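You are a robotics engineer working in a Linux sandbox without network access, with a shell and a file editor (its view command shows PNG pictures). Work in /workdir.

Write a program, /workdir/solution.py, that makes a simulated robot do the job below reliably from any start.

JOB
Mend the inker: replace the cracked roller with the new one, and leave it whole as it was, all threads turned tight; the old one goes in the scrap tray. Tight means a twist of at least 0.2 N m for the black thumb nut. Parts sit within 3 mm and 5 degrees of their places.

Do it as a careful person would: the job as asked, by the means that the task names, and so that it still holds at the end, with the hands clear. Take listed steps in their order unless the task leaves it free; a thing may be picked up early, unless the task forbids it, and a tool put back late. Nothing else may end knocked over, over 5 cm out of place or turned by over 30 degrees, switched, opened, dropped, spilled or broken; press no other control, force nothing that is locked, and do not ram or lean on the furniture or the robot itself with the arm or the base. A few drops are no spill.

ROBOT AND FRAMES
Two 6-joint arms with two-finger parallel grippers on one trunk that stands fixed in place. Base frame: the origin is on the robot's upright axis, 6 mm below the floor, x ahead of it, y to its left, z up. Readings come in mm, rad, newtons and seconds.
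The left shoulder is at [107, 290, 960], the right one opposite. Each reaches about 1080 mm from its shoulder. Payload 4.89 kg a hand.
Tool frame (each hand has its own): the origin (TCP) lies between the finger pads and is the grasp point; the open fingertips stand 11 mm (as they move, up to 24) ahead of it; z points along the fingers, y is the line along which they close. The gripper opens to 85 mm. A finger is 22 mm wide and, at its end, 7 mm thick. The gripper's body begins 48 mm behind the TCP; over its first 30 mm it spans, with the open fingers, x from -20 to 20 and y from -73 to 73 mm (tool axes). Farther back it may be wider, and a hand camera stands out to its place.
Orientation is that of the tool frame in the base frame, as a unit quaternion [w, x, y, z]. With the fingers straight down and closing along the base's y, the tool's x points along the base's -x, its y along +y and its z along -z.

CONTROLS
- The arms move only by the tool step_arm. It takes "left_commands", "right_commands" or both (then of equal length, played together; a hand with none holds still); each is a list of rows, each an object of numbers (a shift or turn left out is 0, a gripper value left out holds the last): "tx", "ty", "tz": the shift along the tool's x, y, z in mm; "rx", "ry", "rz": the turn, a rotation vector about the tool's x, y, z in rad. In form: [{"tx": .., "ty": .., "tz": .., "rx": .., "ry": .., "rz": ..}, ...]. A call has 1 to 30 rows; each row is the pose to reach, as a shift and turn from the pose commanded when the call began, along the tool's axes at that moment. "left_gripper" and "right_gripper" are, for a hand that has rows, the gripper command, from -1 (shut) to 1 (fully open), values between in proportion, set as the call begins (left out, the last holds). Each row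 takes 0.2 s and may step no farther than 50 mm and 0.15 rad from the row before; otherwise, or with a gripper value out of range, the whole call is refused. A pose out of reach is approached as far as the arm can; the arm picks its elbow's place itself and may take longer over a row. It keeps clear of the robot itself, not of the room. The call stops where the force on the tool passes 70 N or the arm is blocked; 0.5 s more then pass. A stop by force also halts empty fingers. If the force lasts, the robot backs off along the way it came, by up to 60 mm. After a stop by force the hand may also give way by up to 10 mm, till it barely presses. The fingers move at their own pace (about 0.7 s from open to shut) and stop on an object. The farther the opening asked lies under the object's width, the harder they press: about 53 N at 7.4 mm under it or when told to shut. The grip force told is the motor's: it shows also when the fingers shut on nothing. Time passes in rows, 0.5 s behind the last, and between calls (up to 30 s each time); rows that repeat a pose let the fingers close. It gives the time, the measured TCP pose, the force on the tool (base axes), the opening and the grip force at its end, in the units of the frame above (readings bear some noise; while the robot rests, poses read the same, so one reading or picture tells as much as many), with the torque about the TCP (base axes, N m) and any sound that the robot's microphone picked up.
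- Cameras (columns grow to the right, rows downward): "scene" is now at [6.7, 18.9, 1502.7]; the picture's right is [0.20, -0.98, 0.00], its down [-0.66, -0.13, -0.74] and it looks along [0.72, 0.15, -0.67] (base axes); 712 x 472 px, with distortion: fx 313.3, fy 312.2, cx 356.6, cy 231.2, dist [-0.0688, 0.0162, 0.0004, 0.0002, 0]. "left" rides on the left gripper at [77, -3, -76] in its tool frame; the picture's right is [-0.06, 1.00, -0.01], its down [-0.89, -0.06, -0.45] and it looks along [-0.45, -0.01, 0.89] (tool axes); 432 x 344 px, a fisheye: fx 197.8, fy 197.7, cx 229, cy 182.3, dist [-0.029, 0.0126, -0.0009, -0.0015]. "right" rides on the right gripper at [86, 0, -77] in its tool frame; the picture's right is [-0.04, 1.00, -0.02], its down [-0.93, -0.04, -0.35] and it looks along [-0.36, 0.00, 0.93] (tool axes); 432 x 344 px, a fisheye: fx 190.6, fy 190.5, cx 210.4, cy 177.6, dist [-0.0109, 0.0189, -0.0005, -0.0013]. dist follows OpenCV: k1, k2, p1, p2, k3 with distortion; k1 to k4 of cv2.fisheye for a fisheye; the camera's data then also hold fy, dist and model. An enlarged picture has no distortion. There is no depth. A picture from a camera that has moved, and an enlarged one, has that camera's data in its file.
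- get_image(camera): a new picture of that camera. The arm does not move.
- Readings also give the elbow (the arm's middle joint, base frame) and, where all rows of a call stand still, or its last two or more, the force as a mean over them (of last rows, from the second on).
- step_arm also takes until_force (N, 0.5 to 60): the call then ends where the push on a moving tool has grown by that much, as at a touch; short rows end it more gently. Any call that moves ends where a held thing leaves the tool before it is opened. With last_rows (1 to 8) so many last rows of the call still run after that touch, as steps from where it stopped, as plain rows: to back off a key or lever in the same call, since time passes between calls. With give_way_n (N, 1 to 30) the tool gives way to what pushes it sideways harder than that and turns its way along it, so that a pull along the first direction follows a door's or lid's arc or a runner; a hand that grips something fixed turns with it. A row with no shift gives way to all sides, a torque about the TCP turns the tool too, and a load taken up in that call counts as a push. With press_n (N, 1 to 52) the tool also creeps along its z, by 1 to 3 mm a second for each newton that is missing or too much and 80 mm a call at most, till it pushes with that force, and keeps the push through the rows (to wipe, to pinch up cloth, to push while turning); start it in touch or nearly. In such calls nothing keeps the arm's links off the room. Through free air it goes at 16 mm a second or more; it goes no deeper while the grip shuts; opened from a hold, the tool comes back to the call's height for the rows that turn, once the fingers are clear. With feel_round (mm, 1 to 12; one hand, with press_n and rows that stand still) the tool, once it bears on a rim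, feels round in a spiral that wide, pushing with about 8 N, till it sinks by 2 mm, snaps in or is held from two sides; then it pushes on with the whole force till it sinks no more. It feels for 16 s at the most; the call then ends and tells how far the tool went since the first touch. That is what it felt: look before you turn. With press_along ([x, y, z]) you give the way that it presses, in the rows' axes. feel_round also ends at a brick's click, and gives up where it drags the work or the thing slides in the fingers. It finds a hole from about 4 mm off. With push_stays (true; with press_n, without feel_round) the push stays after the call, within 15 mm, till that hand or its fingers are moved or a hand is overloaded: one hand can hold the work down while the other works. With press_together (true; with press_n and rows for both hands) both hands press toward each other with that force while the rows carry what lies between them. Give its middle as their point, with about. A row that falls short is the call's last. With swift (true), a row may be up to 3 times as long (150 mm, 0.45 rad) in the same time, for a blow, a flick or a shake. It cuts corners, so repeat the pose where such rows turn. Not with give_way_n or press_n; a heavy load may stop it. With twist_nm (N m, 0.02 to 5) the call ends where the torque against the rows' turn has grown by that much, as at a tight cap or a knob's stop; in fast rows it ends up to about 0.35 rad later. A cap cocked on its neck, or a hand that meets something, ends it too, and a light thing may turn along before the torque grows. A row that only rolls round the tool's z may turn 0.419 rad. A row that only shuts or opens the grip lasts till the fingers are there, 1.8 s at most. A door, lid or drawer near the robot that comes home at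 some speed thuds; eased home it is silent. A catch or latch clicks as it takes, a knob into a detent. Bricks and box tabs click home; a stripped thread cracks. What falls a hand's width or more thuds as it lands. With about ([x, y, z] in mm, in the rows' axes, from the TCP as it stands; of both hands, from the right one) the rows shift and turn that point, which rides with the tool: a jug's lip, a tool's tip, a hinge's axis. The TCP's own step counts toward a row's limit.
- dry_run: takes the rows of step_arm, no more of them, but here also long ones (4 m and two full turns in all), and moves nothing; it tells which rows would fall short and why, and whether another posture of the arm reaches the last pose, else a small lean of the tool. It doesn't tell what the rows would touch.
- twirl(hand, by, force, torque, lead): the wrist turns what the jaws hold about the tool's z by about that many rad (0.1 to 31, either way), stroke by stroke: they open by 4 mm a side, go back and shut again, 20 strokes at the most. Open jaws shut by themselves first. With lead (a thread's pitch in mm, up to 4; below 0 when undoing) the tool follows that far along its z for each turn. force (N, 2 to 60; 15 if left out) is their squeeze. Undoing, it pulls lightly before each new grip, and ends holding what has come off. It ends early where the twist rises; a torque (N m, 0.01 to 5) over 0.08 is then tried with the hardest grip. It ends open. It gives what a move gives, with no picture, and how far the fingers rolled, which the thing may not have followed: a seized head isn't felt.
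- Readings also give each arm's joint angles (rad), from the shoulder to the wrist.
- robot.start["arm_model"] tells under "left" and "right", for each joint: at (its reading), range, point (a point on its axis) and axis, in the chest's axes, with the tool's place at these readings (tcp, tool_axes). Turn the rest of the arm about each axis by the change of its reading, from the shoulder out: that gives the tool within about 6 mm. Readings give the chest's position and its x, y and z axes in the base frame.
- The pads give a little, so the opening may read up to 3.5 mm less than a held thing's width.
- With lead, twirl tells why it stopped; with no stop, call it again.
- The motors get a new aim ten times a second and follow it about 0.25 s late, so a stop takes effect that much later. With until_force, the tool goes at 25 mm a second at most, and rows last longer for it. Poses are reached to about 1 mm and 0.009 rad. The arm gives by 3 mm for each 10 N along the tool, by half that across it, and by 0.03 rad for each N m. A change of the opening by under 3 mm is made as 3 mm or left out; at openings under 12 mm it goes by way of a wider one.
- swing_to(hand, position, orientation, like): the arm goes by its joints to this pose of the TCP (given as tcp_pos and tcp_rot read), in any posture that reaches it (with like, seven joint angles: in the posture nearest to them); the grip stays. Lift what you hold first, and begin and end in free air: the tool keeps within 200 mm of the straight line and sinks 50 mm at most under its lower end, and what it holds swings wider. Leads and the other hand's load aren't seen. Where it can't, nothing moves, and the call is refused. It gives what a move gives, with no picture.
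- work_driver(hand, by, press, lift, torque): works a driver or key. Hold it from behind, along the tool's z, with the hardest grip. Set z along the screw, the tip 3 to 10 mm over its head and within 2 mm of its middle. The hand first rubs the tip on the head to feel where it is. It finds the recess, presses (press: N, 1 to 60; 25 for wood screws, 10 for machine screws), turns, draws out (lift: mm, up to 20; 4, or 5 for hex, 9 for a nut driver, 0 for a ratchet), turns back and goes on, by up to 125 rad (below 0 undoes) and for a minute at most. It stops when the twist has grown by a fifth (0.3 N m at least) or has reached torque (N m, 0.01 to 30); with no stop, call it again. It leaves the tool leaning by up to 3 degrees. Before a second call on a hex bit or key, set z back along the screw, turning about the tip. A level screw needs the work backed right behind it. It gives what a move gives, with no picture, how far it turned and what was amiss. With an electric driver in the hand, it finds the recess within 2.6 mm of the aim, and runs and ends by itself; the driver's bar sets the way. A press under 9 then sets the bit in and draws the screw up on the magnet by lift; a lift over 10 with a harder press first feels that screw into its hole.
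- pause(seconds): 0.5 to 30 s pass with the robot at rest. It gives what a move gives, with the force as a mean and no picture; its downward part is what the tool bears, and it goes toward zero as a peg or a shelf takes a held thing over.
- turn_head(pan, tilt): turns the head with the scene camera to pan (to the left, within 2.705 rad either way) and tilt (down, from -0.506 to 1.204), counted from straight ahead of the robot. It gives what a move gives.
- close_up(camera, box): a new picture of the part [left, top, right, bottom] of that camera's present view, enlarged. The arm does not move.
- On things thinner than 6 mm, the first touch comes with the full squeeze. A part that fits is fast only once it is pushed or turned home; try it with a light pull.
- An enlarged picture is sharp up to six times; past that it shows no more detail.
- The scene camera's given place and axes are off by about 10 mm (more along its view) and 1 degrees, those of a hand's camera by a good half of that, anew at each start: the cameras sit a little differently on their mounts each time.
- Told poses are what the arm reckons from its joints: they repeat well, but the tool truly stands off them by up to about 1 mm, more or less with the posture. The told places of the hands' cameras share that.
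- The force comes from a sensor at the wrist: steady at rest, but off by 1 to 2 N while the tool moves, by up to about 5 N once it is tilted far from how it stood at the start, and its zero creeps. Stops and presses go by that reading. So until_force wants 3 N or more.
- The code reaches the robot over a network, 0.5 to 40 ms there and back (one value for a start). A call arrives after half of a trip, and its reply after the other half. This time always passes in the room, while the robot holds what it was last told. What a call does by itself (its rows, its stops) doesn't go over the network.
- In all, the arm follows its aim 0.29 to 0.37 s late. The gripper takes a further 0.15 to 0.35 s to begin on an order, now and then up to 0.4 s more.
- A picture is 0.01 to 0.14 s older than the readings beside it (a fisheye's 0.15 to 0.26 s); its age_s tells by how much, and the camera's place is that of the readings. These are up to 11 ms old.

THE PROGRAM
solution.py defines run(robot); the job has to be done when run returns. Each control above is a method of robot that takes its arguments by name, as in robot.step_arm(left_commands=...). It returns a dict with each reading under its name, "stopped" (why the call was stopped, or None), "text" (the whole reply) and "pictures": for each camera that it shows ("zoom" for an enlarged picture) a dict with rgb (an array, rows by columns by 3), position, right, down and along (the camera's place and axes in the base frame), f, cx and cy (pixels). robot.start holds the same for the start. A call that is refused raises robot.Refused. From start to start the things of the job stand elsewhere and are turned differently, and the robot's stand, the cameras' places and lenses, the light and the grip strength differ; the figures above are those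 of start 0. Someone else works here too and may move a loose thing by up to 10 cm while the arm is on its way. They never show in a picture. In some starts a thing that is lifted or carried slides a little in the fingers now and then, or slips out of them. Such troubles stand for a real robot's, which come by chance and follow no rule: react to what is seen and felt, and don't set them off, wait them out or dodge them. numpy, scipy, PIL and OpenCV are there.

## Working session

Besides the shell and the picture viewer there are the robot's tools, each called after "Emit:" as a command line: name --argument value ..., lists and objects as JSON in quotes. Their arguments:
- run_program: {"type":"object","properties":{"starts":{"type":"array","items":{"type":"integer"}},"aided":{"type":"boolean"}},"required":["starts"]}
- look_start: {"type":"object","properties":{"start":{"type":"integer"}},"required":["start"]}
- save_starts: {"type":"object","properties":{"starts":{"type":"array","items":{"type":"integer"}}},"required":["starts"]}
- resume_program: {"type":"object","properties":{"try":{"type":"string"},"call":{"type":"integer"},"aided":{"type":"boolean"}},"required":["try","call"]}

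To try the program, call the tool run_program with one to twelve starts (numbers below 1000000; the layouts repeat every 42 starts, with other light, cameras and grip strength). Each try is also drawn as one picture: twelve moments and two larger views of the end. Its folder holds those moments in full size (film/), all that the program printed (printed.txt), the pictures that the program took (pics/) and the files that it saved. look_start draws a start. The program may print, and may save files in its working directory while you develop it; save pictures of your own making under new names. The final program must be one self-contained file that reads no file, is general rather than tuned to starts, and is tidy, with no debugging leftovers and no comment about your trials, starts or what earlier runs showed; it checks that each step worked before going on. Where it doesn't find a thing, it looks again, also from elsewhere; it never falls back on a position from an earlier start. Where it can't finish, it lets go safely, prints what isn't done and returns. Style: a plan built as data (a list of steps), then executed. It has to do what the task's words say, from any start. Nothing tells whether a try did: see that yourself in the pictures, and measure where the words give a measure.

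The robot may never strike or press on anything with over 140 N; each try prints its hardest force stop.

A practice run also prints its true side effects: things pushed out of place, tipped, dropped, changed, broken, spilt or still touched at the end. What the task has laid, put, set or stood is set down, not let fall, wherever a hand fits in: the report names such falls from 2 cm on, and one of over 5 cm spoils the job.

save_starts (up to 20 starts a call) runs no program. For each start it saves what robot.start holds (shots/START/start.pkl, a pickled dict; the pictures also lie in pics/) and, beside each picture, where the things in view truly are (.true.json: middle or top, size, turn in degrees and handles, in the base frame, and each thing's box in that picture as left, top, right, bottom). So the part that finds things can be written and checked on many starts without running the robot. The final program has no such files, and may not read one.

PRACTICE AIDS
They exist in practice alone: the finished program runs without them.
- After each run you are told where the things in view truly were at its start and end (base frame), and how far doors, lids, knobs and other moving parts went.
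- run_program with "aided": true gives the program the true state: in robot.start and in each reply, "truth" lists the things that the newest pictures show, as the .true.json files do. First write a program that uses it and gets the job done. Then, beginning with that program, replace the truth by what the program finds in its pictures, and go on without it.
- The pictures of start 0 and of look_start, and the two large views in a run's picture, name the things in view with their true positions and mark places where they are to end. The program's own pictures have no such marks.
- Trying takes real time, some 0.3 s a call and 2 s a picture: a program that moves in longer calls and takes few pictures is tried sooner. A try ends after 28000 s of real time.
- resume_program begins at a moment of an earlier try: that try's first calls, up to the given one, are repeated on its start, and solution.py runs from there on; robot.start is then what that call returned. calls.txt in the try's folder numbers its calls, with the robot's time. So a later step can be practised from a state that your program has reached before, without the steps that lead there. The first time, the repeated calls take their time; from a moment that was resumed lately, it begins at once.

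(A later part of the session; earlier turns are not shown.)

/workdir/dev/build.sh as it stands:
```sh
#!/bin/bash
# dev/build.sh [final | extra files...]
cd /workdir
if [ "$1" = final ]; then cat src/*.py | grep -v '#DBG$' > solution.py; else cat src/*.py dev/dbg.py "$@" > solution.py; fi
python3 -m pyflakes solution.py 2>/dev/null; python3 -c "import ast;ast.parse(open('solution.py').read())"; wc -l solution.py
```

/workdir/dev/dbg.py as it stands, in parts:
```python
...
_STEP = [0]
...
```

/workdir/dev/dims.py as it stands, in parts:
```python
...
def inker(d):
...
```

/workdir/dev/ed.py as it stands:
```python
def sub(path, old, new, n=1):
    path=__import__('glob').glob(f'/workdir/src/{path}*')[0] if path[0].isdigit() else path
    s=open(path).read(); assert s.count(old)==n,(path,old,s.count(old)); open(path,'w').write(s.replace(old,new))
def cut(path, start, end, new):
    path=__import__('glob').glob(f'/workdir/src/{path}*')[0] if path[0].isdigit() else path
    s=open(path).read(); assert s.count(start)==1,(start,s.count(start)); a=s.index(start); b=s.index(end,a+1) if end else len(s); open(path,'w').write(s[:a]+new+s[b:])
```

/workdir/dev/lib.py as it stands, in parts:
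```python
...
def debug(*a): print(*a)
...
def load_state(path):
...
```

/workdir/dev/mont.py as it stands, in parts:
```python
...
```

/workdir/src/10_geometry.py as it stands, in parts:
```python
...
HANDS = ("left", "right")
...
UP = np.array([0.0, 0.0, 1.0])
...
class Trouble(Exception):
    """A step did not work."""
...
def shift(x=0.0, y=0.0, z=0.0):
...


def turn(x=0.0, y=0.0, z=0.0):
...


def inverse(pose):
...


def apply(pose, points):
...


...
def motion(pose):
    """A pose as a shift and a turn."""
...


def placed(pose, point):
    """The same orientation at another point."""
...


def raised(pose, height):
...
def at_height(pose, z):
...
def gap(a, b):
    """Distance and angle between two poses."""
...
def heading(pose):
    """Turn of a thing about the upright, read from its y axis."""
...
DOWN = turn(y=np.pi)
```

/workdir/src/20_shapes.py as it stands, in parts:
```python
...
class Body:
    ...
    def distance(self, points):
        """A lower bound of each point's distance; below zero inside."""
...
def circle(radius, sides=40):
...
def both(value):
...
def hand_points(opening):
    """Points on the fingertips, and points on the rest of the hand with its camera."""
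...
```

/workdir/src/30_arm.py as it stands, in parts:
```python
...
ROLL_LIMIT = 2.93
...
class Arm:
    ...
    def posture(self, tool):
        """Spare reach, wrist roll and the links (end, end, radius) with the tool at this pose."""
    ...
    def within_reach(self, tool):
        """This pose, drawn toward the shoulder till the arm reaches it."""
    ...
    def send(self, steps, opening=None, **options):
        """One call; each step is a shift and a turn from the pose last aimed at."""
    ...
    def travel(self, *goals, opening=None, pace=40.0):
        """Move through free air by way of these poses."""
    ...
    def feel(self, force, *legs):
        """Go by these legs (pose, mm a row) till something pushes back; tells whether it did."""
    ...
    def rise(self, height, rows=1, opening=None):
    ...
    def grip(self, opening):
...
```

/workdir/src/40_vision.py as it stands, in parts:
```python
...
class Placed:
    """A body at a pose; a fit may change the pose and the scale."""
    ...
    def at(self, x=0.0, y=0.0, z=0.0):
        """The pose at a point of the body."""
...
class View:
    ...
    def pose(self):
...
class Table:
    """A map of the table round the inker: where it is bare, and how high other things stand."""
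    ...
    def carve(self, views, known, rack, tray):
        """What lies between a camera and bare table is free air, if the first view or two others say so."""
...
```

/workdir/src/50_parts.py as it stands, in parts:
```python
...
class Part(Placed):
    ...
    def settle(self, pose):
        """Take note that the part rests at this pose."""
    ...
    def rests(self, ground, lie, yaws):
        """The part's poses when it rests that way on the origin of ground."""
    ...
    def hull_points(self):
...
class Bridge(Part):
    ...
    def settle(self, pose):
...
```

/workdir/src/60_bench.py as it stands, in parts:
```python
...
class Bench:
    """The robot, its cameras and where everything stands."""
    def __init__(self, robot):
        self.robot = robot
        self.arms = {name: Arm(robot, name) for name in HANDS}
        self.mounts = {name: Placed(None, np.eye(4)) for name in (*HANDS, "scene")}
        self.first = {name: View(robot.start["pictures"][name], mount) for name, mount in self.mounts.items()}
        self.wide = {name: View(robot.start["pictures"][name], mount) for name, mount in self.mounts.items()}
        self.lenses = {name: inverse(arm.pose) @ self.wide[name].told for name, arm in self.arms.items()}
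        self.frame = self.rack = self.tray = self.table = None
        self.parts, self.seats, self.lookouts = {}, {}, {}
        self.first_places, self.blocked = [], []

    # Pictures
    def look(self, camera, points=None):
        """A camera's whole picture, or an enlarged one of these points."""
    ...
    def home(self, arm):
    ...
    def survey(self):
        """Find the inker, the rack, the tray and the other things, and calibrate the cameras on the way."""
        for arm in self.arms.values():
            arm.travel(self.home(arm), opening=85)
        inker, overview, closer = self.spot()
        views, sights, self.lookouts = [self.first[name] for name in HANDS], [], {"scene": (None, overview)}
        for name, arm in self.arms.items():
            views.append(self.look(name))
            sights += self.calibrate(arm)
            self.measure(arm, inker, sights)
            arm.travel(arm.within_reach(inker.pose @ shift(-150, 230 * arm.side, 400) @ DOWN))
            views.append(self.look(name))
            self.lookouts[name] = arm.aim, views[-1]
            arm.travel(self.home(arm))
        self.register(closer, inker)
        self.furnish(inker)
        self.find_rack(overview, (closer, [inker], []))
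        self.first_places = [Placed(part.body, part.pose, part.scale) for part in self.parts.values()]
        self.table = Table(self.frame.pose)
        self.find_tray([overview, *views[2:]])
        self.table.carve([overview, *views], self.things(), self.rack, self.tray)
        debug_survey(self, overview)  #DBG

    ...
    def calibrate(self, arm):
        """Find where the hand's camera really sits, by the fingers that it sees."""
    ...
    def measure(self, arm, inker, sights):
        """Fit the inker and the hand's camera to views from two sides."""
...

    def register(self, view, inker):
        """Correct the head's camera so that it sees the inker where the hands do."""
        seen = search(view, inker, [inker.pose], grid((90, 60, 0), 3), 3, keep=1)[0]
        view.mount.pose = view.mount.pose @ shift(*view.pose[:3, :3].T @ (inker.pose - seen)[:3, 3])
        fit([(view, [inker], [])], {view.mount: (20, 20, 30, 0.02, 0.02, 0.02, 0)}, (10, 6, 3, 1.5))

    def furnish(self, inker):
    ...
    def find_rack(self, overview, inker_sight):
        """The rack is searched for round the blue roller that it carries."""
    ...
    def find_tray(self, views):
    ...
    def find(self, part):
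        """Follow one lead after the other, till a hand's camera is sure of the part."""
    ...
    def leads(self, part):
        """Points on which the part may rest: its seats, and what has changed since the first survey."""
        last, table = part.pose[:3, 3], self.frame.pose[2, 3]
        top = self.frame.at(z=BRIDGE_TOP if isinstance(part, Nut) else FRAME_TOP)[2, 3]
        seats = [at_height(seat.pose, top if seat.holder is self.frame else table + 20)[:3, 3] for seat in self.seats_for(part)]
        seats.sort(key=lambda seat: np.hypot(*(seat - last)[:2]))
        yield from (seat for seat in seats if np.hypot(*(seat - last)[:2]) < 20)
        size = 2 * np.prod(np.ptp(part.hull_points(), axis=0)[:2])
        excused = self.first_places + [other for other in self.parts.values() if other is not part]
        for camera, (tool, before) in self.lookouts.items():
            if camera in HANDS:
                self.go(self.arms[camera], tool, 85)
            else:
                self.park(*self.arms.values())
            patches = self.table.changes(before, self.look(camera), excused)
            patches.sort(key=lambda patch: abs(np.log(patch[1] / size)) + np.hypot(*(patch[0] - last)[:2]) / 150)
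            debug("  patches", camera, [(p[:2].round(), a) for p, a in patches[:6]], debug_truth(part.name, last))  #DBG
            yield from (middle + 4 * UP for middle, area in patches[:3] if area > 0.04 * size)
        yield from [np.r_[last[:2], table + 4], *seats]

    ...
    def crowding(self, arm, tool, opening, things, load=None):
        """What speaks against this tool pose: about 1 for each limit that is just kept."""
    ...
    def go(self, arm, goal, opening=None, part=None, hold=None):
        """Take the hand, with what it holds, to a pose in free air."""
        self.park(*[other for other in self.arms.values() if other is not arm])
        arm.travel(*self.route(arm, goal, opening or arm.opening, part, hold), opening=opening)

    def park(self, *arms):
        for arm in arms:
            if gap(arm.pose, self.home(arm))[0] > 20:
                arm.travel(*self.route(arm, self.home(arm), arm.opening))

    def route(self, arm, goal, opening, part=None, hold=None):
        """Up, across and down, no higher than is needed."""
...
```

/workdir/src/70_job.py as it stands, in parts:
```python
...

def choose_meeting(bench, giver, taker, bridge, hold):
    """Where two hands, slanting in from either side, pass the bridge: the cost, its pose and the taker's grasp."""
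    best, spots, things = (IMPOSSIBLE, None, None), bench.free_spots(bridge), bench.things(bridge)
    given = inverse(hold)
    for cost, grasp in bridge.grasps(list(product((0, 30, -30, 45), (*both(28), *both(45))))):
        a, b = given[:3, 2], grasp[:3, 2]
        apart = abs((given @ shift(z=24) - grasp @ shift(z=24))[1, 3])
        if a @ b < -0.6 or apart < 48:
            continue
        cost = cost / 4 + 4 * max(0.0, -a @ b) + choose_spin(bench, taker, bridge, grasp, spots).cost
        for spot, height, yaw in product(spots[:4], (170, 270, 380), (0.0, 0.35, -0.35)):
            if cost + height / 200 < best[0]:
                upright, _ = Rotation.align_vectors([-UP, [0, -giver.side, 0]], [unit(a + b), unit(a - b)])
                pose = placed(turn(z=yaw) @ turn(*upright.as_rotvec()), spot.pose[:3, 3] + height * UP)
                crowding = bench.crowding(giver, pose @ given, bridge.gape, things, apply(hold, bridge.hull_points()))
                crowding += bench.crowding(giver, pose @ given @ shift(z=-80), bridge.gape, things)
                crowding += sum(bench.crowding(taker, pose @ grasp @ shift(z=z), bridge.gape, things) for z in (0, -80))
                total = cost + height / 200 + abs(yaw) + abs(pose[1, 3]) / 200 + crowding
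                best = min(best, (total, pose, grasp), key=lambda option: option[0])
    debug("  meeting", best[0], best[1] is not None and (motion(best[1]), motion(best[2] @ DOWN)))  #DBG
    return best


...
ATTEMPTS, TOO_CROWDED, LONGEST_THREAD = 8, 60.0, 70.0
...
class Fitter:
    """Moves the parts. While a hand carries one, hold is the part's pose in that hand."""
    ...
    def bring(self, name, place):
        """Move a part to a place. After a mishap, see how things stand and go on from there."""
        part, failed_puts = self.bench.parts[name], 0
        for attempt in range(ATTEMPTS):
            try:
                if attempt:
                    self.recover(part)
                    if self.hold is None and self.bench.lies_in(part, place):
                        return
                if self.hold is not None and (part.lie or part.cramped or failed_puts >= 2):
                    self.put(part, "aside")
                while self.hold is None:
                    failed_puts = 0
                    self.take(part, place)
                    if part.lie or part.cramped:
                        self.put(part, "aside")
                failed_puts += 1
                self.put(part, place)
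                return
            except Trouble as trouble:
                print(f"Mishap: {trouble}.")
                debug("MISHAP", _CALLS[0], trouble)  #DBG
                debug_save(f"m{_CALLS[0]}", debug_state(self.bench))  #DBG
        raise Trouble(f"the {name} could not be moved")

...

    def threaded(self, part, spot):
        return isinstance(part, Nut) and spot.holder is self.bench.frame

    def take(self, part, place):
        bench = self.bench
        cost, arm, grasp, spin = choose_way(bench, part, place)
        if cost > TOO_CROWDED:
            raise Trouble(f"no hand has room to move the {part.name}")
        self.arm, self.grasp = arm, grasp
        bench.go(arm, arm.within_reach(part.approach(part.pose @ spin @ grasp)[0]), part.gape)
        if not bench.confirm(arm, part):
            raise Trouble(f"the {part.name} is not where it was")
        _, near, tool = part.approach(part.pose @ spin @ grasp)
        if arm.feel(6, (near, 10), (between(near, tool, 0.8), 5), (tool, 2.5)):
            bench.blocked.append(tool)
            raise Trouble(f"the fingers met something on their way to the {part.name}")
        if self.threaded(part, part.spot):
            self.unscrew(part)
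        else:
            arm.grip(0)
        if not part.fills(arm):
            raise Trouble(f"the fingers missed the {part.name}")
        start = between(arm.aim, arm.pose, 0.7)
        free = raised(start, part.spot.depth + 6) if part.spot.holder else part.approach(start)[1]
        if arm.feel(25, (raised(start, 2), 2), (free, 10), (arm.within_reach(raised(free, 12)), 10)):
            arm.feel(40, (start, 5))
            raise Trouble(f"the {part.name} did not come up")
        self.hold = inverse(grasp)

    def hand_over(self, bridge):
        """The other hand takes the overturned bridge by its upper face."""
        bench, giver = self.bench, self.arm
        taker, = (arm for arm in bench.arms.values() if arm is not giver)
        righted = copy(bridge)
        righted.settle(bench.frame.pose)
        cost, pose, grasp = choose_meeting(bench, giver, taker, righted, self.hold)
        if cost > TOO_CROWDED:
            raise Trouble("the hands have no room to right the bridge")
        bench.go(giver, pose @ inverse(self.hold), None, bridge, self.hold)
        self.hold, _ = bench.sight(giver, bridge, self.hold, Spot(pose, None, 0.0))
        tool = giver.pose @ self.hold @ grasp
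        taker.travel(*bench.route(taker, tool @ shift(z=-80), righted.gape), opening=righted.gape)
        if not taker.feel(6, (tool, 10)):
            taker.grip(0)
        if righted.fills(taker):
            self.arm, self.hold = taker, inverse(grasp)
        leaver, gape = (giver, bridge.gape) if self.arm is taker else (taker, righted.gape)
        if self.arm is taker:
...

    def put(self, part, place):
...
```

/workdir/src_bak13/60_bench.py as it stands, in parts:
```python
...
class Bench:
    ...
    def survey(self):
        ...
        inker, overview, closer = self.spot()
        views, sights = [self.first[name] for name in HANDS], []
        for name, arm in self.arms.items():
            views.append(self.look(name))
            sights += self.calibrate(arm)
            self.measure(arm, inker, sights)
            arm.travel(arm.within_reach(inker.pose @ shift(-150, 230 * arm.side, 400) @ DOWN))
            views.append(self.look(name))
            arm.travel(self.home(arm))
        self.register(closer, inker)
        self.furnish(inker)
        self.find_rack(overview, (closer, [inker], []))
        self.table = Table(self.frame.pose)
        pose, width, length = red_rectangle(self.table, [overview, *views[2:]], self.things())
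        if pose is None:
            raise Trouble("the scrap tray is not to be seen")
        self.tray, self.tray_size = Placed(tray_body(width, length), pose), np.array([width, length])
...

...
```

View /tmp/a.png

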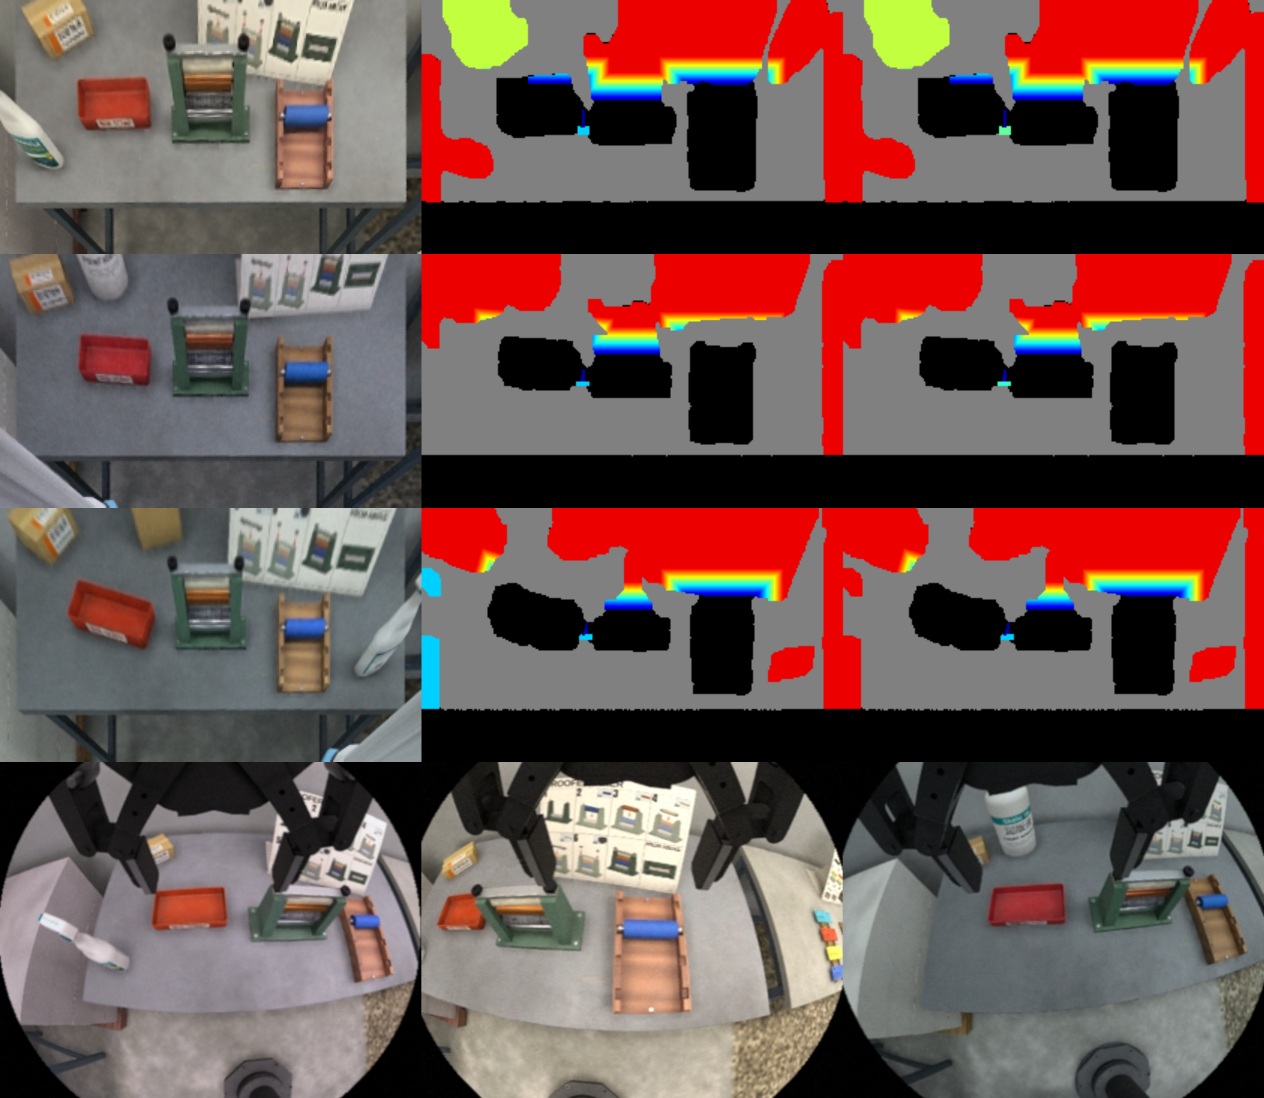

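```bash
cd /workdir && python3 - <<'E'
import sys; sys.path.insert(0,'dev')
from ed import *
sub('60','''        self.parts, self.seats, self.lookouts = {}, {}, {}
        self.first_places, self.blocked = [], []
''','''        self.parts, self.seats = {}, {}
        self.lookouts, self.first_places, self.blocked = [], [], []
''')
cut('60','        views, sights, self.lookouts = ','        debug_survey','''        views, sights = [self.first[name] for name in HANDS], []
        self.lookouts.append(("scene", None, overview))
        for name, arm in self.arms.items():
            views.append(self.look(name))
            sights += self.calibrate(arm)
            self.measure(arm, inker, sights)
            self.look_round(arm, inker)
        self.register(closer, inker)
        self.furnish(inker)
        self.find_rack(overview, (closer, [inker], []))
        self.first_places = [Placed(part.body, part.pose, part.scale) for part in self.parts.values()]
        self.table = Table(self.frame.pose)
        self.find_tray([overview, *[view for _, _, view in self.lookouts[1::2]]])
        self.table.carve([view for _, _, view in self.lookouts] + views, self.things(), self.rack, self.tray)
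''')
sub('60','''    def register(self, view, inker):''','''    def look_round(self, arm, inker):
        """Take pictures of the table before and behind the inker, to compare later ones with."""
        before = arm.within_reach(inker.pose @ shift(-150, 230 * arm.side, 400) @ DOWN)
        turned = [arm.within_reach(inker.at(15, 40 * arm.side, 250) @ turn(z=yaw) @ DOWN) for yaw in np.arange(-3, 3.1, 0.2)]
        behind = max((tool for tool in turned if abs(arm.posture(tool)[1]) < ROLL_LIMIT - 0.1), key=lambda tool: tool[0, 0])
        for tool in (before, behind):
            arm.travel(tool)
            self.lookouts.append((arm.name, tool, self.look(arm.name)))
        arm.travel(before, self.home(arm))

    def register(self, view, inker):''')
sub('60','for camera, (tool, before) in self.lookouts.items():','for camera, tool, before in self.lookouts:')
sub('70','''def choose_meeting(''','''def choose_drag(bench, part):
    """How shut fingertips, set on a wedged part, can draw it into the open: the cost, the hand and its two poses."""
    things, outside = bench.things(part), apply(part.pose, part.hull_points())
    lifted = np.c_[outside[:, :2], np.maximum(outside[:, 2], outside[:, 2].min() + 5)]

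    def freedom(way):
        room = [min(bench.table.distance(lifted + s * way)[0].min(), *[thing.distance(lifted + s * way).min() for thing in things])
                for s in (0.2, 0.4, 0.7, 1.0)]
        return np.minimum(room, 30).sum() + min(bench.table.room(part.pose[None, :3, 3] + way)[0], 30)

    way = max(np.c_[circle(45, 24), np.zeros(24)], key=freedom)
    column = part.pose[:3, 3] + np.arange(40, 0, -0.5)[:, None] * UP
    top, options = column[np.argmax(part.distance(column) < 1)], []
    for arm, bearing, lean, roll in product(bench.arms.values(), np.arange(-3, 3.1, 0.5), (0, 0.3, 0.55, 0.8), (0, *both(1.57), 3.14)):
        tool = placed(bench.frame.pose, top) @ turn(z=bearing) @ turn(y=-lean) @ DOWN @ turn(z=roll)
        tips = apply(tool, hand_points(0)[0])
        tool = shift(*top - tips[tips[:, 2] < tips[:, 2].min() + 0.5].mean(axis=0)) @ tool
        poses = [tool, tool @ shift(z=-40), shift(*way) @ tool]
        options.append((lean + sum(bench.crowding(arm, pose, 0, things) for pose in poses), arm, tool, poses[2]))
    best = min(options, key=lambda option: option[0])  #DBG
    debug("  drag", best[0], best[1].name, way, top, best[2][:3, 2])  #DBG
    return min(options, key=lambda option: option[0])


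def choose_meeting(''')
sub('70','''        if cost > TOO_CROWDED:
            raise Trouble(f"no hand has room to move the {part.name}")
''','''        if part.stray and cost > TOO_CROWDED / 2 and self.drag(part, min(cost / 2, TOO_CROWDED)):
            raise Trouble(f"the {part.name} had to be drawn clear")
        if cost > TOO_CROWDED:
            raise Trouble(f"no hand has room to move the {part.name}")
''')
sub('70','''    def hand_over(self, bridge):''','''    def drag(self, part, limit):
        """Slide a part that can't be gripped where it lies; tells whether a hand had room for that."""
        cost, arm, start, end = choose_drag(self.bench, part)
        if cost < limit:
            self.arm = arm
            self.bench.go(arm, start @ shift(z=-40), 0)
            if arm.feel(5, (raised(start, 4), 8), (raised(start, -5), 1.2)) and gap(arm.pose, start)[0] < 6:
                arm.rise(-2.0)
                arm.feel(25, (at_height(end, arm.aim[2, 3]), 4))
            arm.travel(arm.within_reach(raised(arm.aim @ shift(z=-20), 15)), pace=15)
        return cost < limit

    def hand_over(self, bridge):''')
sub('60','self.route(arm, goal, opening or arm.opening, part, hold)','self.route(arm, goal, arm.opening if opening is None else opening, part, hold)')
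cut('70','                if self.hold is not None and (part.lie or part.cramped or failed_puts >= 2):','                failed_puts += 1','''                if self.hold is not None and (part.lie or part.cramped or failed_puts >= 2):
                    self.regrip(part)
                while self.hold is None:
                    failed_puts = 0
                    self.take(part, place)
                    if part.lie or part.cramped:
                        self.regrip(part)
''')
sub('70','''    def threaded(self, part, spot):''','''    def regrip(self, part):
        """Set the part aside, to take it anew. One that was turned is looked at from two sides."""
        lie = part.lie
        self.put(part, "aside")
        if lie and not part.lie:
            self.bench.find(part)
            if part.lie:
                raise Trouble(f"the {part.name} is still overturned")

    def threaded(self, part, spot):''')
E
cat > dev/x_drop.py <<'E'

import random as _random
_RNG = _random.Random(int(abs(hash(0)) + SEED))
_FIT = [None]
_old_init = Fitter.__init__
def _init(self, bench):
    _old_init(self, bench); _FIT[0] = self
    _RNG.seed(SEED + int(abs(bench.robot.start['left_tcp_pos'][1]) * 10) + int(bench.robot.start['pictures']['scene']['rgb'].sum() % 9973))
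Fitter.__init__ = _init
_old_go = Bench.go
_DROPPED = {}
def _go(self, arm, goal, opening=None, part=None, hold=None):
    if part is None or _DROPPED.get(_STEP[0]) or _RNG.random() > (0.6 if isinstance(part, Bridge) else SHARE):
        if part is not None: _DROPPED[_STEP[0]] = True
        return _old_go(self, arm, goal, opening, part, hold)
    _DROPPED[_STEP[0]] = True
    self.park(*[o for o in self.arms.values() if o is not arm])
    stops = self.route(arm, goal, arm.opening, part, hold)
    poses = [p for leg in zip((arm.aim, *stops), stops) for p in arm.way(*leg)]
    near = [i for i, p in enumerate(poses) if abs((inverse(self.frame.pose) @ p)[0, 3]) < 70 and abs((inverse(self.frame.pose) @ p)[1, 3]) < 200]
    k = _RNG.choice(near) if near and _RNG.random() < 0.5 else _RNG.randrange(len(poses))
    poses = poses[:k + 1]
    for first in range(0, len(poses), 30):
        back = inverse(arm.aim); arm.send([motion(back @ p) for p in poses[first:first + 30]])
    debug('DROP', part.name, (inverse(self.frame.pose) @ arm.pose @ hold)[:3, 3])
    arm.grip(arm.opening + 10); arm.grip(0)
    raise Trouble('TEST DROP of ' + part.name)
Bench.go = _go
E
sed -i 's/_RNG = _random.Random(int(abs(hash(0)) + SEED))/SEED, SHARE = 1, 0.35\n_RNG = _random.Random(0)/' dev/x_drop.py
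cat > dev/t9.py <<'E'
exec(open('/workdir/dev/lib.py').read())
import time
b=load_state('runs/019_start13/s00.pkl')
for name,lie,x,y,z,yaw in [('left nut',0,-31,53,12,0),('left nut',90,-42,0,12,90),('bridge',0,-68,0,0,0),('bridge',90,-61,0,0,0),('bridge',180,-68,0,0,0),('bridge',180,68,0,0,0),('left nut',0,31,53,12,0)]:
    part=b.parts[name]; keep=dict(part.__dict__); t=time.time()
    part.settle(part.rests(b.frame.at(x,y,z),lie,[yaw])[0]); print(name,lie,x,y,part.pose[:3,3],end=' '); choose_drag(b,part)
    part.__dict__.clear(); part.__dict__.update(keep)
print(time.time()-t, np.degrees(heading(b.frame.pose)))
E
python3 dev/t9.py; dev/build.sh dev/x_drop.py
```

```text
left nut 0 -31 53 [729.63 209.15 753.59]   drag 5.078616015762984 left [-41.57 -17.22   0.  ] [729.63 209.15 762.09] [ 0.71  0.12 -0.7 ]
left nut 90 -42 0 [727.65 154.83 758.97]   drag 0.6207804064407476 left [-44.62  -5.87   0.  ] [727.65 154.83 772.97] [ 0.52  0.09 -0.85]
bridge 0 -68 0 [701.91 150.46 748.86]   drag 0.4038786353564719 left [-44.62  -5.87   0.  ] [701.91 150.46 754.86] [ 0.29  0.05 -0.96]
bridge 90 -61 0 [708.84 151.64 745.55]   drag 0.5109123632965916 left [-44.62  -5.87   0.  ] [708.84 151.64 758.05] [ 0.29  0.05 -0.96]
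bridge 180 -68 0 [701.91 150.46 738.63]   drag 0.42076147828858956 left [-44.62  -5.87   0.  ] [701.91 150.46 744.63] [ 0.29  0.05 -0.96]
bridge 180 68 0 [836.54 173.32 738.63]   drag 115.13753046355927 left [-5.87 44.62  0.  ] [836.54 173.32 744.63] [-0.2  -0.21 -0.96]
left nut 0 31 53 [791.01 219.57 753.59]   drag 208.99631712706952 left [ 27.39 -35.7    0.  ] [791.01 219.57 762.09] [-0.49 -0.52 -0.7 ]
0.5345635414123535 9.635624489012754
1965 solution.py
```

```bash
cd /workdir && python3 - <<'E'
import sys; sys.path.insert(0,'dev')
from ed import *
cut('60','        """Take the hand, with what it holds, to a pose in free air."""','    def park','''        """Take the hand, with what it holds, to a pose in free air. The fingers open wider only there."""
        self.park(*[other for other in self.arms.values() if other is not arm])
        if opening is not None and opening < arm.opening + 4:
            arm.travel(*self.route(arm, goal, opening), opening=opening)
        else:
            arm.travel(*self.route(arm, goal, arm.opening, part, hold))
            if opening:
                arm.grip(opening)

''')
sub('70','''            arm.travel(arm.within_reach(raised(arm.aim @ shift(z=-20), 15)), pace=15)
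''','''            arm.travel(arm.within_reach(raised(arm.aim @ shift(z=-20), 15)), pace=15)
            self.arm = None
''')
E
dev/build.sh dev/x_drop.py; rm -rf runs/00[1-9]_*/v*.pkl runs/01[0-5]_*/v*.pkl
```

```text
1971 solution.py
```

Emit:
run_program --starts '[18,19,20,21,22,23,24,26,28,30]' --aided true

```text
start 18: the program ran to its end; ended at 1484 s after 682 calls; force stops 1, the hardest at 70 N; side effects: none; picture: runs/020_start18/film.png
truly, at the start (base frame, mm): cream rider roller middle [805.0, -106.0, 876.0], turned -97.0 degrees; copper roller middle [805.0, -106.0, 846.0], turned -97.0 degrees; new roller middle [756.0, -402.0, 771.0], turned -97.0 degrees; aluminium bridge middle [805.0, -106.0, 894.0], turned -97.0 degrees; black thumb nut middle [816.0, -21.0, 911.0], turned -97.0 degrees; black thumb nut middle [794.0, -190.0, 911.0], turned -97.0 degrees; cracked roller middle [805.0, -106.0, 808.0], turned -97.0 degrees; scrap tray inside top [864.0, 191.0, 741.0], turned -79.0 degrees; vacuum flask middle [668.0, -215.0, 870.0], turned 31.0 degrees
truly, at the end (base frame, mm): cream rider roller middle [806.0, -105.0, 876.0], turned -97.0 degrees; copper roller middle [805.0, -105.0, 846.0], turned -98.0 degrees; new roller middle [806.0, -105.0, 808.0], turned -97.0 degrees; aluminium bridge middle [805.0, -106.0, 894.0], turned -97.0 degrees; black thumb nut middle [816.0, -21.0, 911.0], turned 34.0 degrees; black thumb nut middle [662.0, -42.0, 744.0], turned 175.0 degrees; cracked roller middle [865.0, 195.0, 762.0], turned -79.0 degrees; scrap tray inside top [864.0, 190.0, 741.0], turned -79.0 degrees; spray bottle middle [671.0, -614.0, 872.0], turned -80.0 degrees
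Mishap: the left arm stopped in row 4 (left hand): the force on the tool passed its limit at 70 N (the readings are from after the stop); the commanded pose is now the measured one.
Mishap: TEST DROP of bridge.
Mishap: TEST DROP of left nut.
Mishap: TEST DROP of right nut.
Mishap: the right nut is not where it was.
Mishap: the hand finds no room for the right nut.
Mishap: the hand finds no room for the right nut.
Mishap: the hand finds no room for the right nut.
Mishap: the hand finds no room for the right nut.
Mishap: the hand finds no room for the right nut.
Mishap: the hand finds no room for the right nut.
Stopped: the right nut could not be moved. Not done: right nut to inker

start 19: the program ran to its end; ended at 639 s after 271 calls; force stops 0; side effects: iu nut0 on the floor; picture: runs/020_start19/film.png
truly, at the start (base frame, mm): cream rider roller middle [804.0, -156.0, 891.0], turned -99.0 degrees; copper roller middle [804.0, -156.0, 857.0], turned -99.0 degrees; new roller middle [747.0, -451.0, 776.0], turned -99.0 degrees; aluminium bridge middle [804.0, -156.0, 910.0], turned -99.0 degrees; black thumb nut middle [819.0, -64.0, 929.0], turned -99.0 degrees; black thumb nut middle [789.0, -248.0, 929.0], turned -99.0 degrees; cracked roller middle [804.0, -156.0, 816.0], turned -99.0 degrees; scrap tray inside top [891.0, 109.0, 744.0], turned -88.0 degrees; vacuum flask middle [685.0, -640.0, 872.0], turned 56.0 degrees
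truly, at the end (base frame, mm): cream rider roller middle [804.0, -156.0, 891.0], turned -99.0 degrees; copper roller middle [804.0, -156.0, 857.0], turned -99.0 degrees; new roller middle [747.0, -451.0, 776.0], turned -99.0 degrees; aluminium bridge middle [804.0, -156.0, 910.0], turned -99.0 degrees; black thumb nut middle [789.0, -248.0, 929.0], turned -99.0 degrees; cracked roller middle [804.0, -156.0, 816.0], turned -99.0 degrees; scrap tray inside top [891.0, 109.0, 744.0], turned -88.0 degrees; vacuum flask middle [685.0, -640.0, 872.0], turned 56.0 degrees
Mishap: TEST DROP of left nut.
Mishap: the left nut is not to be found.
Mishap: the left nut is not to be found.
Mishap: the left nut is not to be found.
Mishap: the left nut is not to be found.
Mishap: the left nut is not to be found.
Mishap: the left nut is not to be found.
Mishap: the left nut is not to be found.
Stopped: the left nut could not be moved. Not done: left nut to aside; right nut to aside; bridge to aside; cream roller to aside; copper roller to aside; cracked roller to tray; new roller to inker; copper roller to inker; cream roller to inker; bridge to inker; left nut to inker; right nut to inker

start 20: the program ran to its end; ended at 1394 s after 625 calls; force stops 0; side effects: none; picture: runs/020_start20/film.png
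truly, at the start (base frame, mm): cream rider roller middle [793.0, 50.0, 893.0], turned -91.0 degrees; copper roller middle [793.0, 50.0, 862.0], turned -91.0 degrees; new roller middle [779.0, -250.0, 785.0], turned -91.0 degrees; aluminium bridge middle [793.0, 50.0, 912.0], turned -91.0 degrees; black thumb nut middle [794.0, 139.0, 930.0], turned -91.0 degrees; black thumb nut middle [791.0, -39.0, 930.0], turned -91.0 degrees; cracked roller middle [793.0, 50.0, 823.0], turned -91.0 degrees; scrap tray inside top [842.0, 358.0, 753.0], turned -108.0 degrees; leather ink dabber middle [621.0, 202.0, 799.0], turned 124.0 degrees
truly, at the end (base frame, mm): cream rider roller middle [792.0, 49.0, 893.0], turned -91.0 degrees; copper roller middle [792.0, 50.0, 862.0], turned -91.0 degrees; new roller middle [793.0, 50.0, 822.0], turned -91.0 degrees; aluminium bridge middle [793.0, 50.0, 912.0], turned -91.0 degrees; black thumb nut middle [794.0, 139.0, 930.0], turned -19.0 degrees; black thumb nut middle [791.0, -39.0, 930.0], turned -170.0 degrees; cracked roller middle [843.0, 357.0, 775.0], turned -108.0 degrees; scrap tray inside top [842.0, 358.0, 753.0], turned -108.0 degrees
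Mishap: TEST DROP of bridge.
Mishap: the bridge had to be drawn clear.
Mishap: the bridge had to be drawn clear.
Mishap: the bridge had to be drawn clear.
Mishap: TEST DROP of cream roller.
Mishap: the right arm stopped in row 6 (right hand): the held thing left the tool; the commanded pose is now the measured one.
Mishap: the left nut is not where it was.
Mishap: the right nut is not where it was.
The inker is mended.

start 21: the program ran to its end; ended at 724 s after 299 calls; force stops 0; side effects: none; picture: runs/020_start21/film.png
truly, at the start (base frame, mm): cream rider roller middle [809.0, -4.0, 897.0], turned -87.0 degrees; copper roller middle [809.0, -4.0, 864.0], turned -87.0 degrees; new roller middle [812.0, -304.0, 784.0], turned -87.0 degrees; aluminium bridge middle [809.0, -4.0, 917.0], turned -87.0 degrees; black thumb nut middle [804.0, 88.0, 935.0], turned -87.0 degrees; black thumb nut middle [814.0, -96.0, 935.0], turned -87.0 degrees; cracked roller middle [809.0, -4.0, 823.0], turned -87.0 degrees; scrap tray inside top [824.0, 294.0, 751.0], turned -95.0 degrees
truly, at the end (base frame, mm): cream rider roller middle [809.0, -4.0, 897.0], turned -87.0 degrees; copper roller middle [809.0, -4.0, 864.0], turned -87.0 degrees; new roller middle [812.0, -304.0, 784.0], turned -87.0 degrees; aluminium bridge middle [809.0, -4.0, 917.0], turned -87.0 degrees; black thumb nut middle [814.0, -96.0, 935.0], turned -87.0 degrees; cracked roller middle [809.0, -4.0, 823.0], turned -87.0 degrees; scrap tray inside top [824.0, 294.0, 751.0], turned -95.0 degrees
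Mishap: the left arm stopped in row 5 (left hand): the held thing left the tool; the commanded pose is now the measured one.
Mishap: the left nut is not to be found.
Mishap: the left nut is not to be found.
Mishap: the left nut is not to be found.
Mishap: the left nut is not to be found.
Mishap: the left nut is not to be found.
Mishap: the left nut is not to be found.
Mishap: the left nut is not to be found.
Stopped: the left nut could not be moved. Not done: left nut to aside; right nut to aside; bridge to aside; cream roller to aside; copper roller to aside; cracked roller to tray; new roller to inker; copper roller to inker; cream roller to inker; bridge to inker; left nut to inker; right nut to inker

start 22: the program ran to its end; ended at 987 s after 382 calls; force stops 0; side effects: iu nut0 was dropped, not set down; picture: runs/020_start22/film.png
truly, at the start (base frame, mm): cream rider roller middle [774.0, 236.0, 874.0], turned -76.0 degrees; copper roller middle [774.0, 236.0, 843.0], turned -76.0 degrees; new roller middle [829.0, -59.0, 768.0], turned -76.0 degrees; aluminium bridge middle [774.0, 236.0, 893.0], turned -76.0 degrees; black thumb nut middle [753.0, 320.0, 910.0], turned -76.0 degrees; black thumb nut middle [795.0, 152.0, 910.0], turned -76.0 degrees; cracked roller middle [774.0, 236.0, 805.0], turned -76.0 degrees; scrap tray inside top [725.0, 539.0, 738.0], turned -94.0 degrees; scrap tray middle [725.0, 539.0, 755.0], turned -94.0 degrees
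truly, at the end (base frame, mm): cream rider roller middle [774.0, 236.0, 874.0], turned -76.0 degrees; copper roller middle [774.0, 236.0, 843.0], turned -76.0 degrees; new roller middle [829.0, -59.0, 768.0], turned -76.0 degrees; aluminium bridge middle [774.0, 236.0, 893.0], turned -76.0 degrees; black thumb nut middle [795.0, 152.0, 910.0], turned -76.0 degrees; cracked roller middle [774.0, 236.0, 805.0], turned -76.0 degrees; scrap tray inside top [725.0, 539.0, 738.0], turned -94.0 degrees
Mishap: TEST DROP of left nut.
Mishap: the left nut is not to be found.
Mishap: the left nut is not to be found.
Mishap: the left nut is not to be found.
Mishap: the left nut is not to be found.
Mishap: the left nut is not to be found.
Mishap: the left nut is not to be found.
Mishap: the left nut is not to be found.
Stopped: the left nut could not be moved. Not done: left nut to aside; right nut to aside; bridge to aside; cream roller to aside; copper roller to aside; cracked roller to tray; new roller to inker; copper roller to inker; cream roller to inker; bridge to inker; left nut to inker; right nut to inker

start 23: the program ran to its end; ended at 2425 s after 772 calls; force stops 0; side effects: iu bridge on the floor; picture: runs/020_start23/film.png
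truly, at the start (base frame, mm): cream rider roller middle [799.0, 131.0, 895.0], turned -83.0 degrees; copper roller middle [799.0, 131.0, 861.0], turned -83.0 degrees; new roller middle [823.0, -168.0, 777.0], turned -83.0 degrees; aluminium bridge middle [799.0, 131.0, 915.0], turned -83.0 degrees; black thumb nut middle [788.0, 227.0, 934.0], turned -83.0 degrees; black thumb nut middle [810.0, 36.0, 934.0], turned -83.0 degrees; cracked roller middle [799.0, 131.0, 818.0], turned -83.0 degrees; scrap tray inside top [823.0, 425.0, 743.0], turned -100.0 degrees
truly, at the end (base frame, mm): cream rider roller middle [799.0, 131.0, 894.0], turned 97.0 degrees; copper roller middle [800.0, 131.0, 860.0], turned -83.0 degrees; new roller middle [799.0, 132.0, 818.0], turned -83.0 degrees; aluminium bridge middle [232.0, 280.0, 10.0], turned 21.0 degrees; black thumb nut middle [673.0, 178.0, 747.0], turned -24.0 degrees; black thumb nut middle [705.0, 36.0, 747.0], turned 142.0 degrees; cracked roller middle [824.0, 422.0, 766.0], turned -100.0 degrees; scrap tray inside top [823.0, 425.0, 743.0], turned -100.0 degrees
Mishap: TEST DROP of bridge.
Mishap: TEST DROP of cream roller.
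Mishap: TEST DROP of cream roller.
Mishap: the bridge is not where it was.
Mishap: the bridge is not to be found.
Mishap: the bridge is not to be found.
Mishap: the bridge is not to be found.
Mishap: the bridge is not to be found.
Mishap: the bridge is not to be found.
Mishap: the bridge is not to be found.
Mishap: the bridge is not to be found.
Stopped: the bridge could not be moved. Not done: bridge to inker; left nut to inker; right nut to inker

start 24: the program ran to its end; ended at 837 s after 441 calls; force stops 0; side effects: none; picture: runs/020_start24/film.png
truly, at the start (base frame, mm): cream rider roller middle [794.0, -23.0, 893.0], turned -85.0 degrees; copper roller middle [794.0, -23.0, 859.0], turned -85.0 degrees; new roller middle [808.0, -323.0, 778.0], turned -85.0 degrees; aluminium bridge middle [794.0, -23.0, 913.0], turned -85.0 degrees; black thumb nut middle [786.0, 70.0, 931.0], turned -85.0 degrees; black thumb nut middle [802.0, -116.0, 931.0], turned -85.0 degrees; cracked roller middle [794.0, -23.0, 818.0], turned -85.0 degrees; scrap tray inside top [786.0, 267.0, 745.0], turned -101.0 degrees
truly, at the end (base frame, mm): cream rider roller middle [793.0, -22.0, 892.0], turned -85.0 degrees; copper roller middle [795.0, -22.0, 859.0], turned -85.0 degrees; new roller middle [794.0, -24.0, 818.0], turned -85.0 degrees; aluminium bridge middle [794.0, -22.0, 913.0], turned -85.0 degrees; black thumb nut middle [786.0, 70.0, 931.0], turned 37.0 degrees; black thumb nut middle [802.0, -116.0, 931.0], turned 115.0 degrees; cracked roller middle [787.0, 266.0, 768.0], turned -101.0 degrees; scrap tray inside top [787.0, 267.0, 745.0], turned -101.0 degrees
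Mishap: TEST DROP of copper roller.
The inker is mended.

start 26: the program ran to its end; ended at 809 s after 340 calls; force stops 0; side effects: iu nut0 on the floor; picture: runs/020_start26/film.png
truly, at the start (base frame, mm): cream rider roller middle [778.0, -261.0, 889.0], turned -102.0 degrees; copper roller middle [778.0, -261.0, 856.0], turned -102.0 degrees; new roller middle [706.0, -552.0, 776.0], turned -102.0 degrees; aluminium bridge middle [778.0, -261.0, 909.0], turned -102.0 degrees; black thumb nut middle [797.0, -171.0, 927.0], turned -102.0 degrees; black thumb nut middle [759.0, -351.0, 927.0], turned -102.0 degrees; cracked roller middle [778.0, -261.0, 816.0], turned -102.0 degrees; scrap tray inside top [857.0, 32.0, 743.0], turned -106.0 degrees
truly, at the end (base frame, mm): cream rider roller middle [778.0, -261.0, 889.0], turned -102.0 degrees; copper roller middle [778.0, -261.0, 856.0], turned -102.0 degrees; new roller middle [706.0, -552.0, 776.0], turned -102.0 degrees; aluminium bridge middle [778.0, -261.0, 909.0], turned -102.0 degrees; black thumb nut middle [759.0, -351.0, 927.0], turned -102.0 degrees; cracked roller middle [778.0, -261.0, 816.0], turned -102.0 degrees; scrap tray inside top [857.0, 32.0, 743.0], turned -106.0 degrees
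Mishap: TEST DROP of left nut.
Mishap: the left nut is not to be found.
Mishap: the left nut is not to be found.
Mishap: the left nut is not to be found.
Mishap: the left nut is not to be found.
Mishap: the left nut is not to be found.
Mishap: the left nut is not to be found.
Mishap: the left nut is not to be found.
Stopped: the left nut could not be moved. Not done: left nut to aside; right nut to aside; bridge to aside; cream roller to aside; copper roller to aside; cracked roller to tray; new roller to inker; copper roller to inker; cream roller to inker; bridge to inker; left nut to inker; right nut to inker

start 28: the program ran to its end; ended at 1118 s after 469 calls; force stops 0; side effects: none; picture: runs/020_start28/film.png
truly, at the start (base frame, mm): cream rider roller middle [820.0, -6.0, 883.0], turned -81.0 degrees; copper roller middle [820.0, -6.0, 853.0], turned -81.0 degrees; new roller middle [850.0, -305.0, 779.0], turned -81.0 degrees; aluminium bridge middle [820.0, -6.0, 901.0], turned -81.0 degrees; black thumb nut middle [807.0, 78.0, 918.0], turned -81.0 degrees; black thumb nut middle [833.0, -90.0, 918.0], turned -81.0 degrees; cracked roller middle [820.0, -6.0, 815.0], turned -81.0 degrees; scrap tray inside top [825.0, 291.0, 749.0], turned -91.0 degrees
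truly, at the end (base frame, mm): cream rider roller middle [820.0, -6.0, 883.0], turned -81.0 degrees; copper roller middle [820.0, -6.0, 853.0], turned -81.0 degrees; new roller middle [850.0, -305.0, 779.0], turned -81.0 degrees; aluminium bridge middle [820.0, -6.0, 901.0], turned -81.0 degrees; black thumb nut middle [695.0, 20.0, 752.0], turned 128.0 degrees; cracked roller middle [820.0, -6.0, 815.0], turned -81.0 degrees; scrap tray inside top [825.0, 291.0, 749.0], turned -91.0 degrees
Mishap: TEST DROP of left nut.
Mishap: TEST DROP of right nut.
Mishap: the right nut is not to be found.
Mishap: the right nut is not to be found.
Mishap: the right nut is not to be found.
Mishap: the right nut is not to be found.
Mishap: the right nut is not to be found.
Mishap: the right nut is not to be found.
Mishap: the right nut is not to be found.
Stopped: the right nut could not be moved. Not done: right nut to aside; bridge to aside; cream roller to aside; copper roller to aside; cracked roller to tray; new roller to inker; copper roller to inker; cream roller to inker; bridge to inker; left nut to inker; right nut to inker

start 30: the program ran to its end; ended at 378 s after 174 calls; force stops 0; side effects: none; picture: runs/020_start30/film.png
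truly, at the start (base frame, mm): cream rider roller middle [802.0, -47.0, 898.0], turned -86.0 degrees; copper roller middle [802.0, -47.0, 865.0], turned -86.0 degrees; new roller middle [812.0, -347.0, 784.0], turned -86.0 degrees; aluminium bridge middle [802.0, -47.0, 918.0], turned -86.0 degrees; black thumb nut middle [796.0, 45.0, 936.0], turned -86.0 degrees; black thumb nut middle [808.0, -139.0, 936.0], turned -86.0 degrees; cracked roller middle [802.0, -47.0, 824.0], turned -86.0 degrees; scrap tray inside top [803.0, 262.0, 752.0], turned -80.0 degrees
truly, at the end (base frame, mm): cream rider roller middle [802.0, -47.0, 898.0], turned -86.0 degrees; copper roller middle [802.0, -47.0, 865.0], turned -86.0 degrees; new roller middle [812.0, -347.0, 784.0], turned -86.0 degrees; aluminium bridge middle [802.0, -47.0, 918.0], turned -86.0 degrees; black thumb nut middle [679.0, 6.0, 755.0], turned -64.0 degrees; black thumb nut middle [808.0, -139.0, 936.0], turned -86.0 degrees; cracked roller middle [802.0, -47.0, 824.0], turned -86.0 degrees; scrap tray inside top [803.0, 262.0, 752.0], turned -80.0 degrees
Mishap: TEST DROP of left nut.
Mishap: the hand finds no room for the left nut.
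Mishap: the hand finds no room for the left nut.
Mishap: the hand finds no room for the left nut.
Mishap: the hand finds no room for the left nut.
Mishap: the hand finds no room for the left nut.
Mishap: the hand finds no room for the left nut.
Mishap: the hand finds no room for the left nut.
Stopped: the left nut could not be moved. Not done: left nut to aside; right nut to aside; bridge to aside; cream roller to aside; copper roller to aside; cracked roller to tray; new roller to inker; copper roller to inker; cream roller to inker; bridge to inker; left nut to inker; right nut to inker
```

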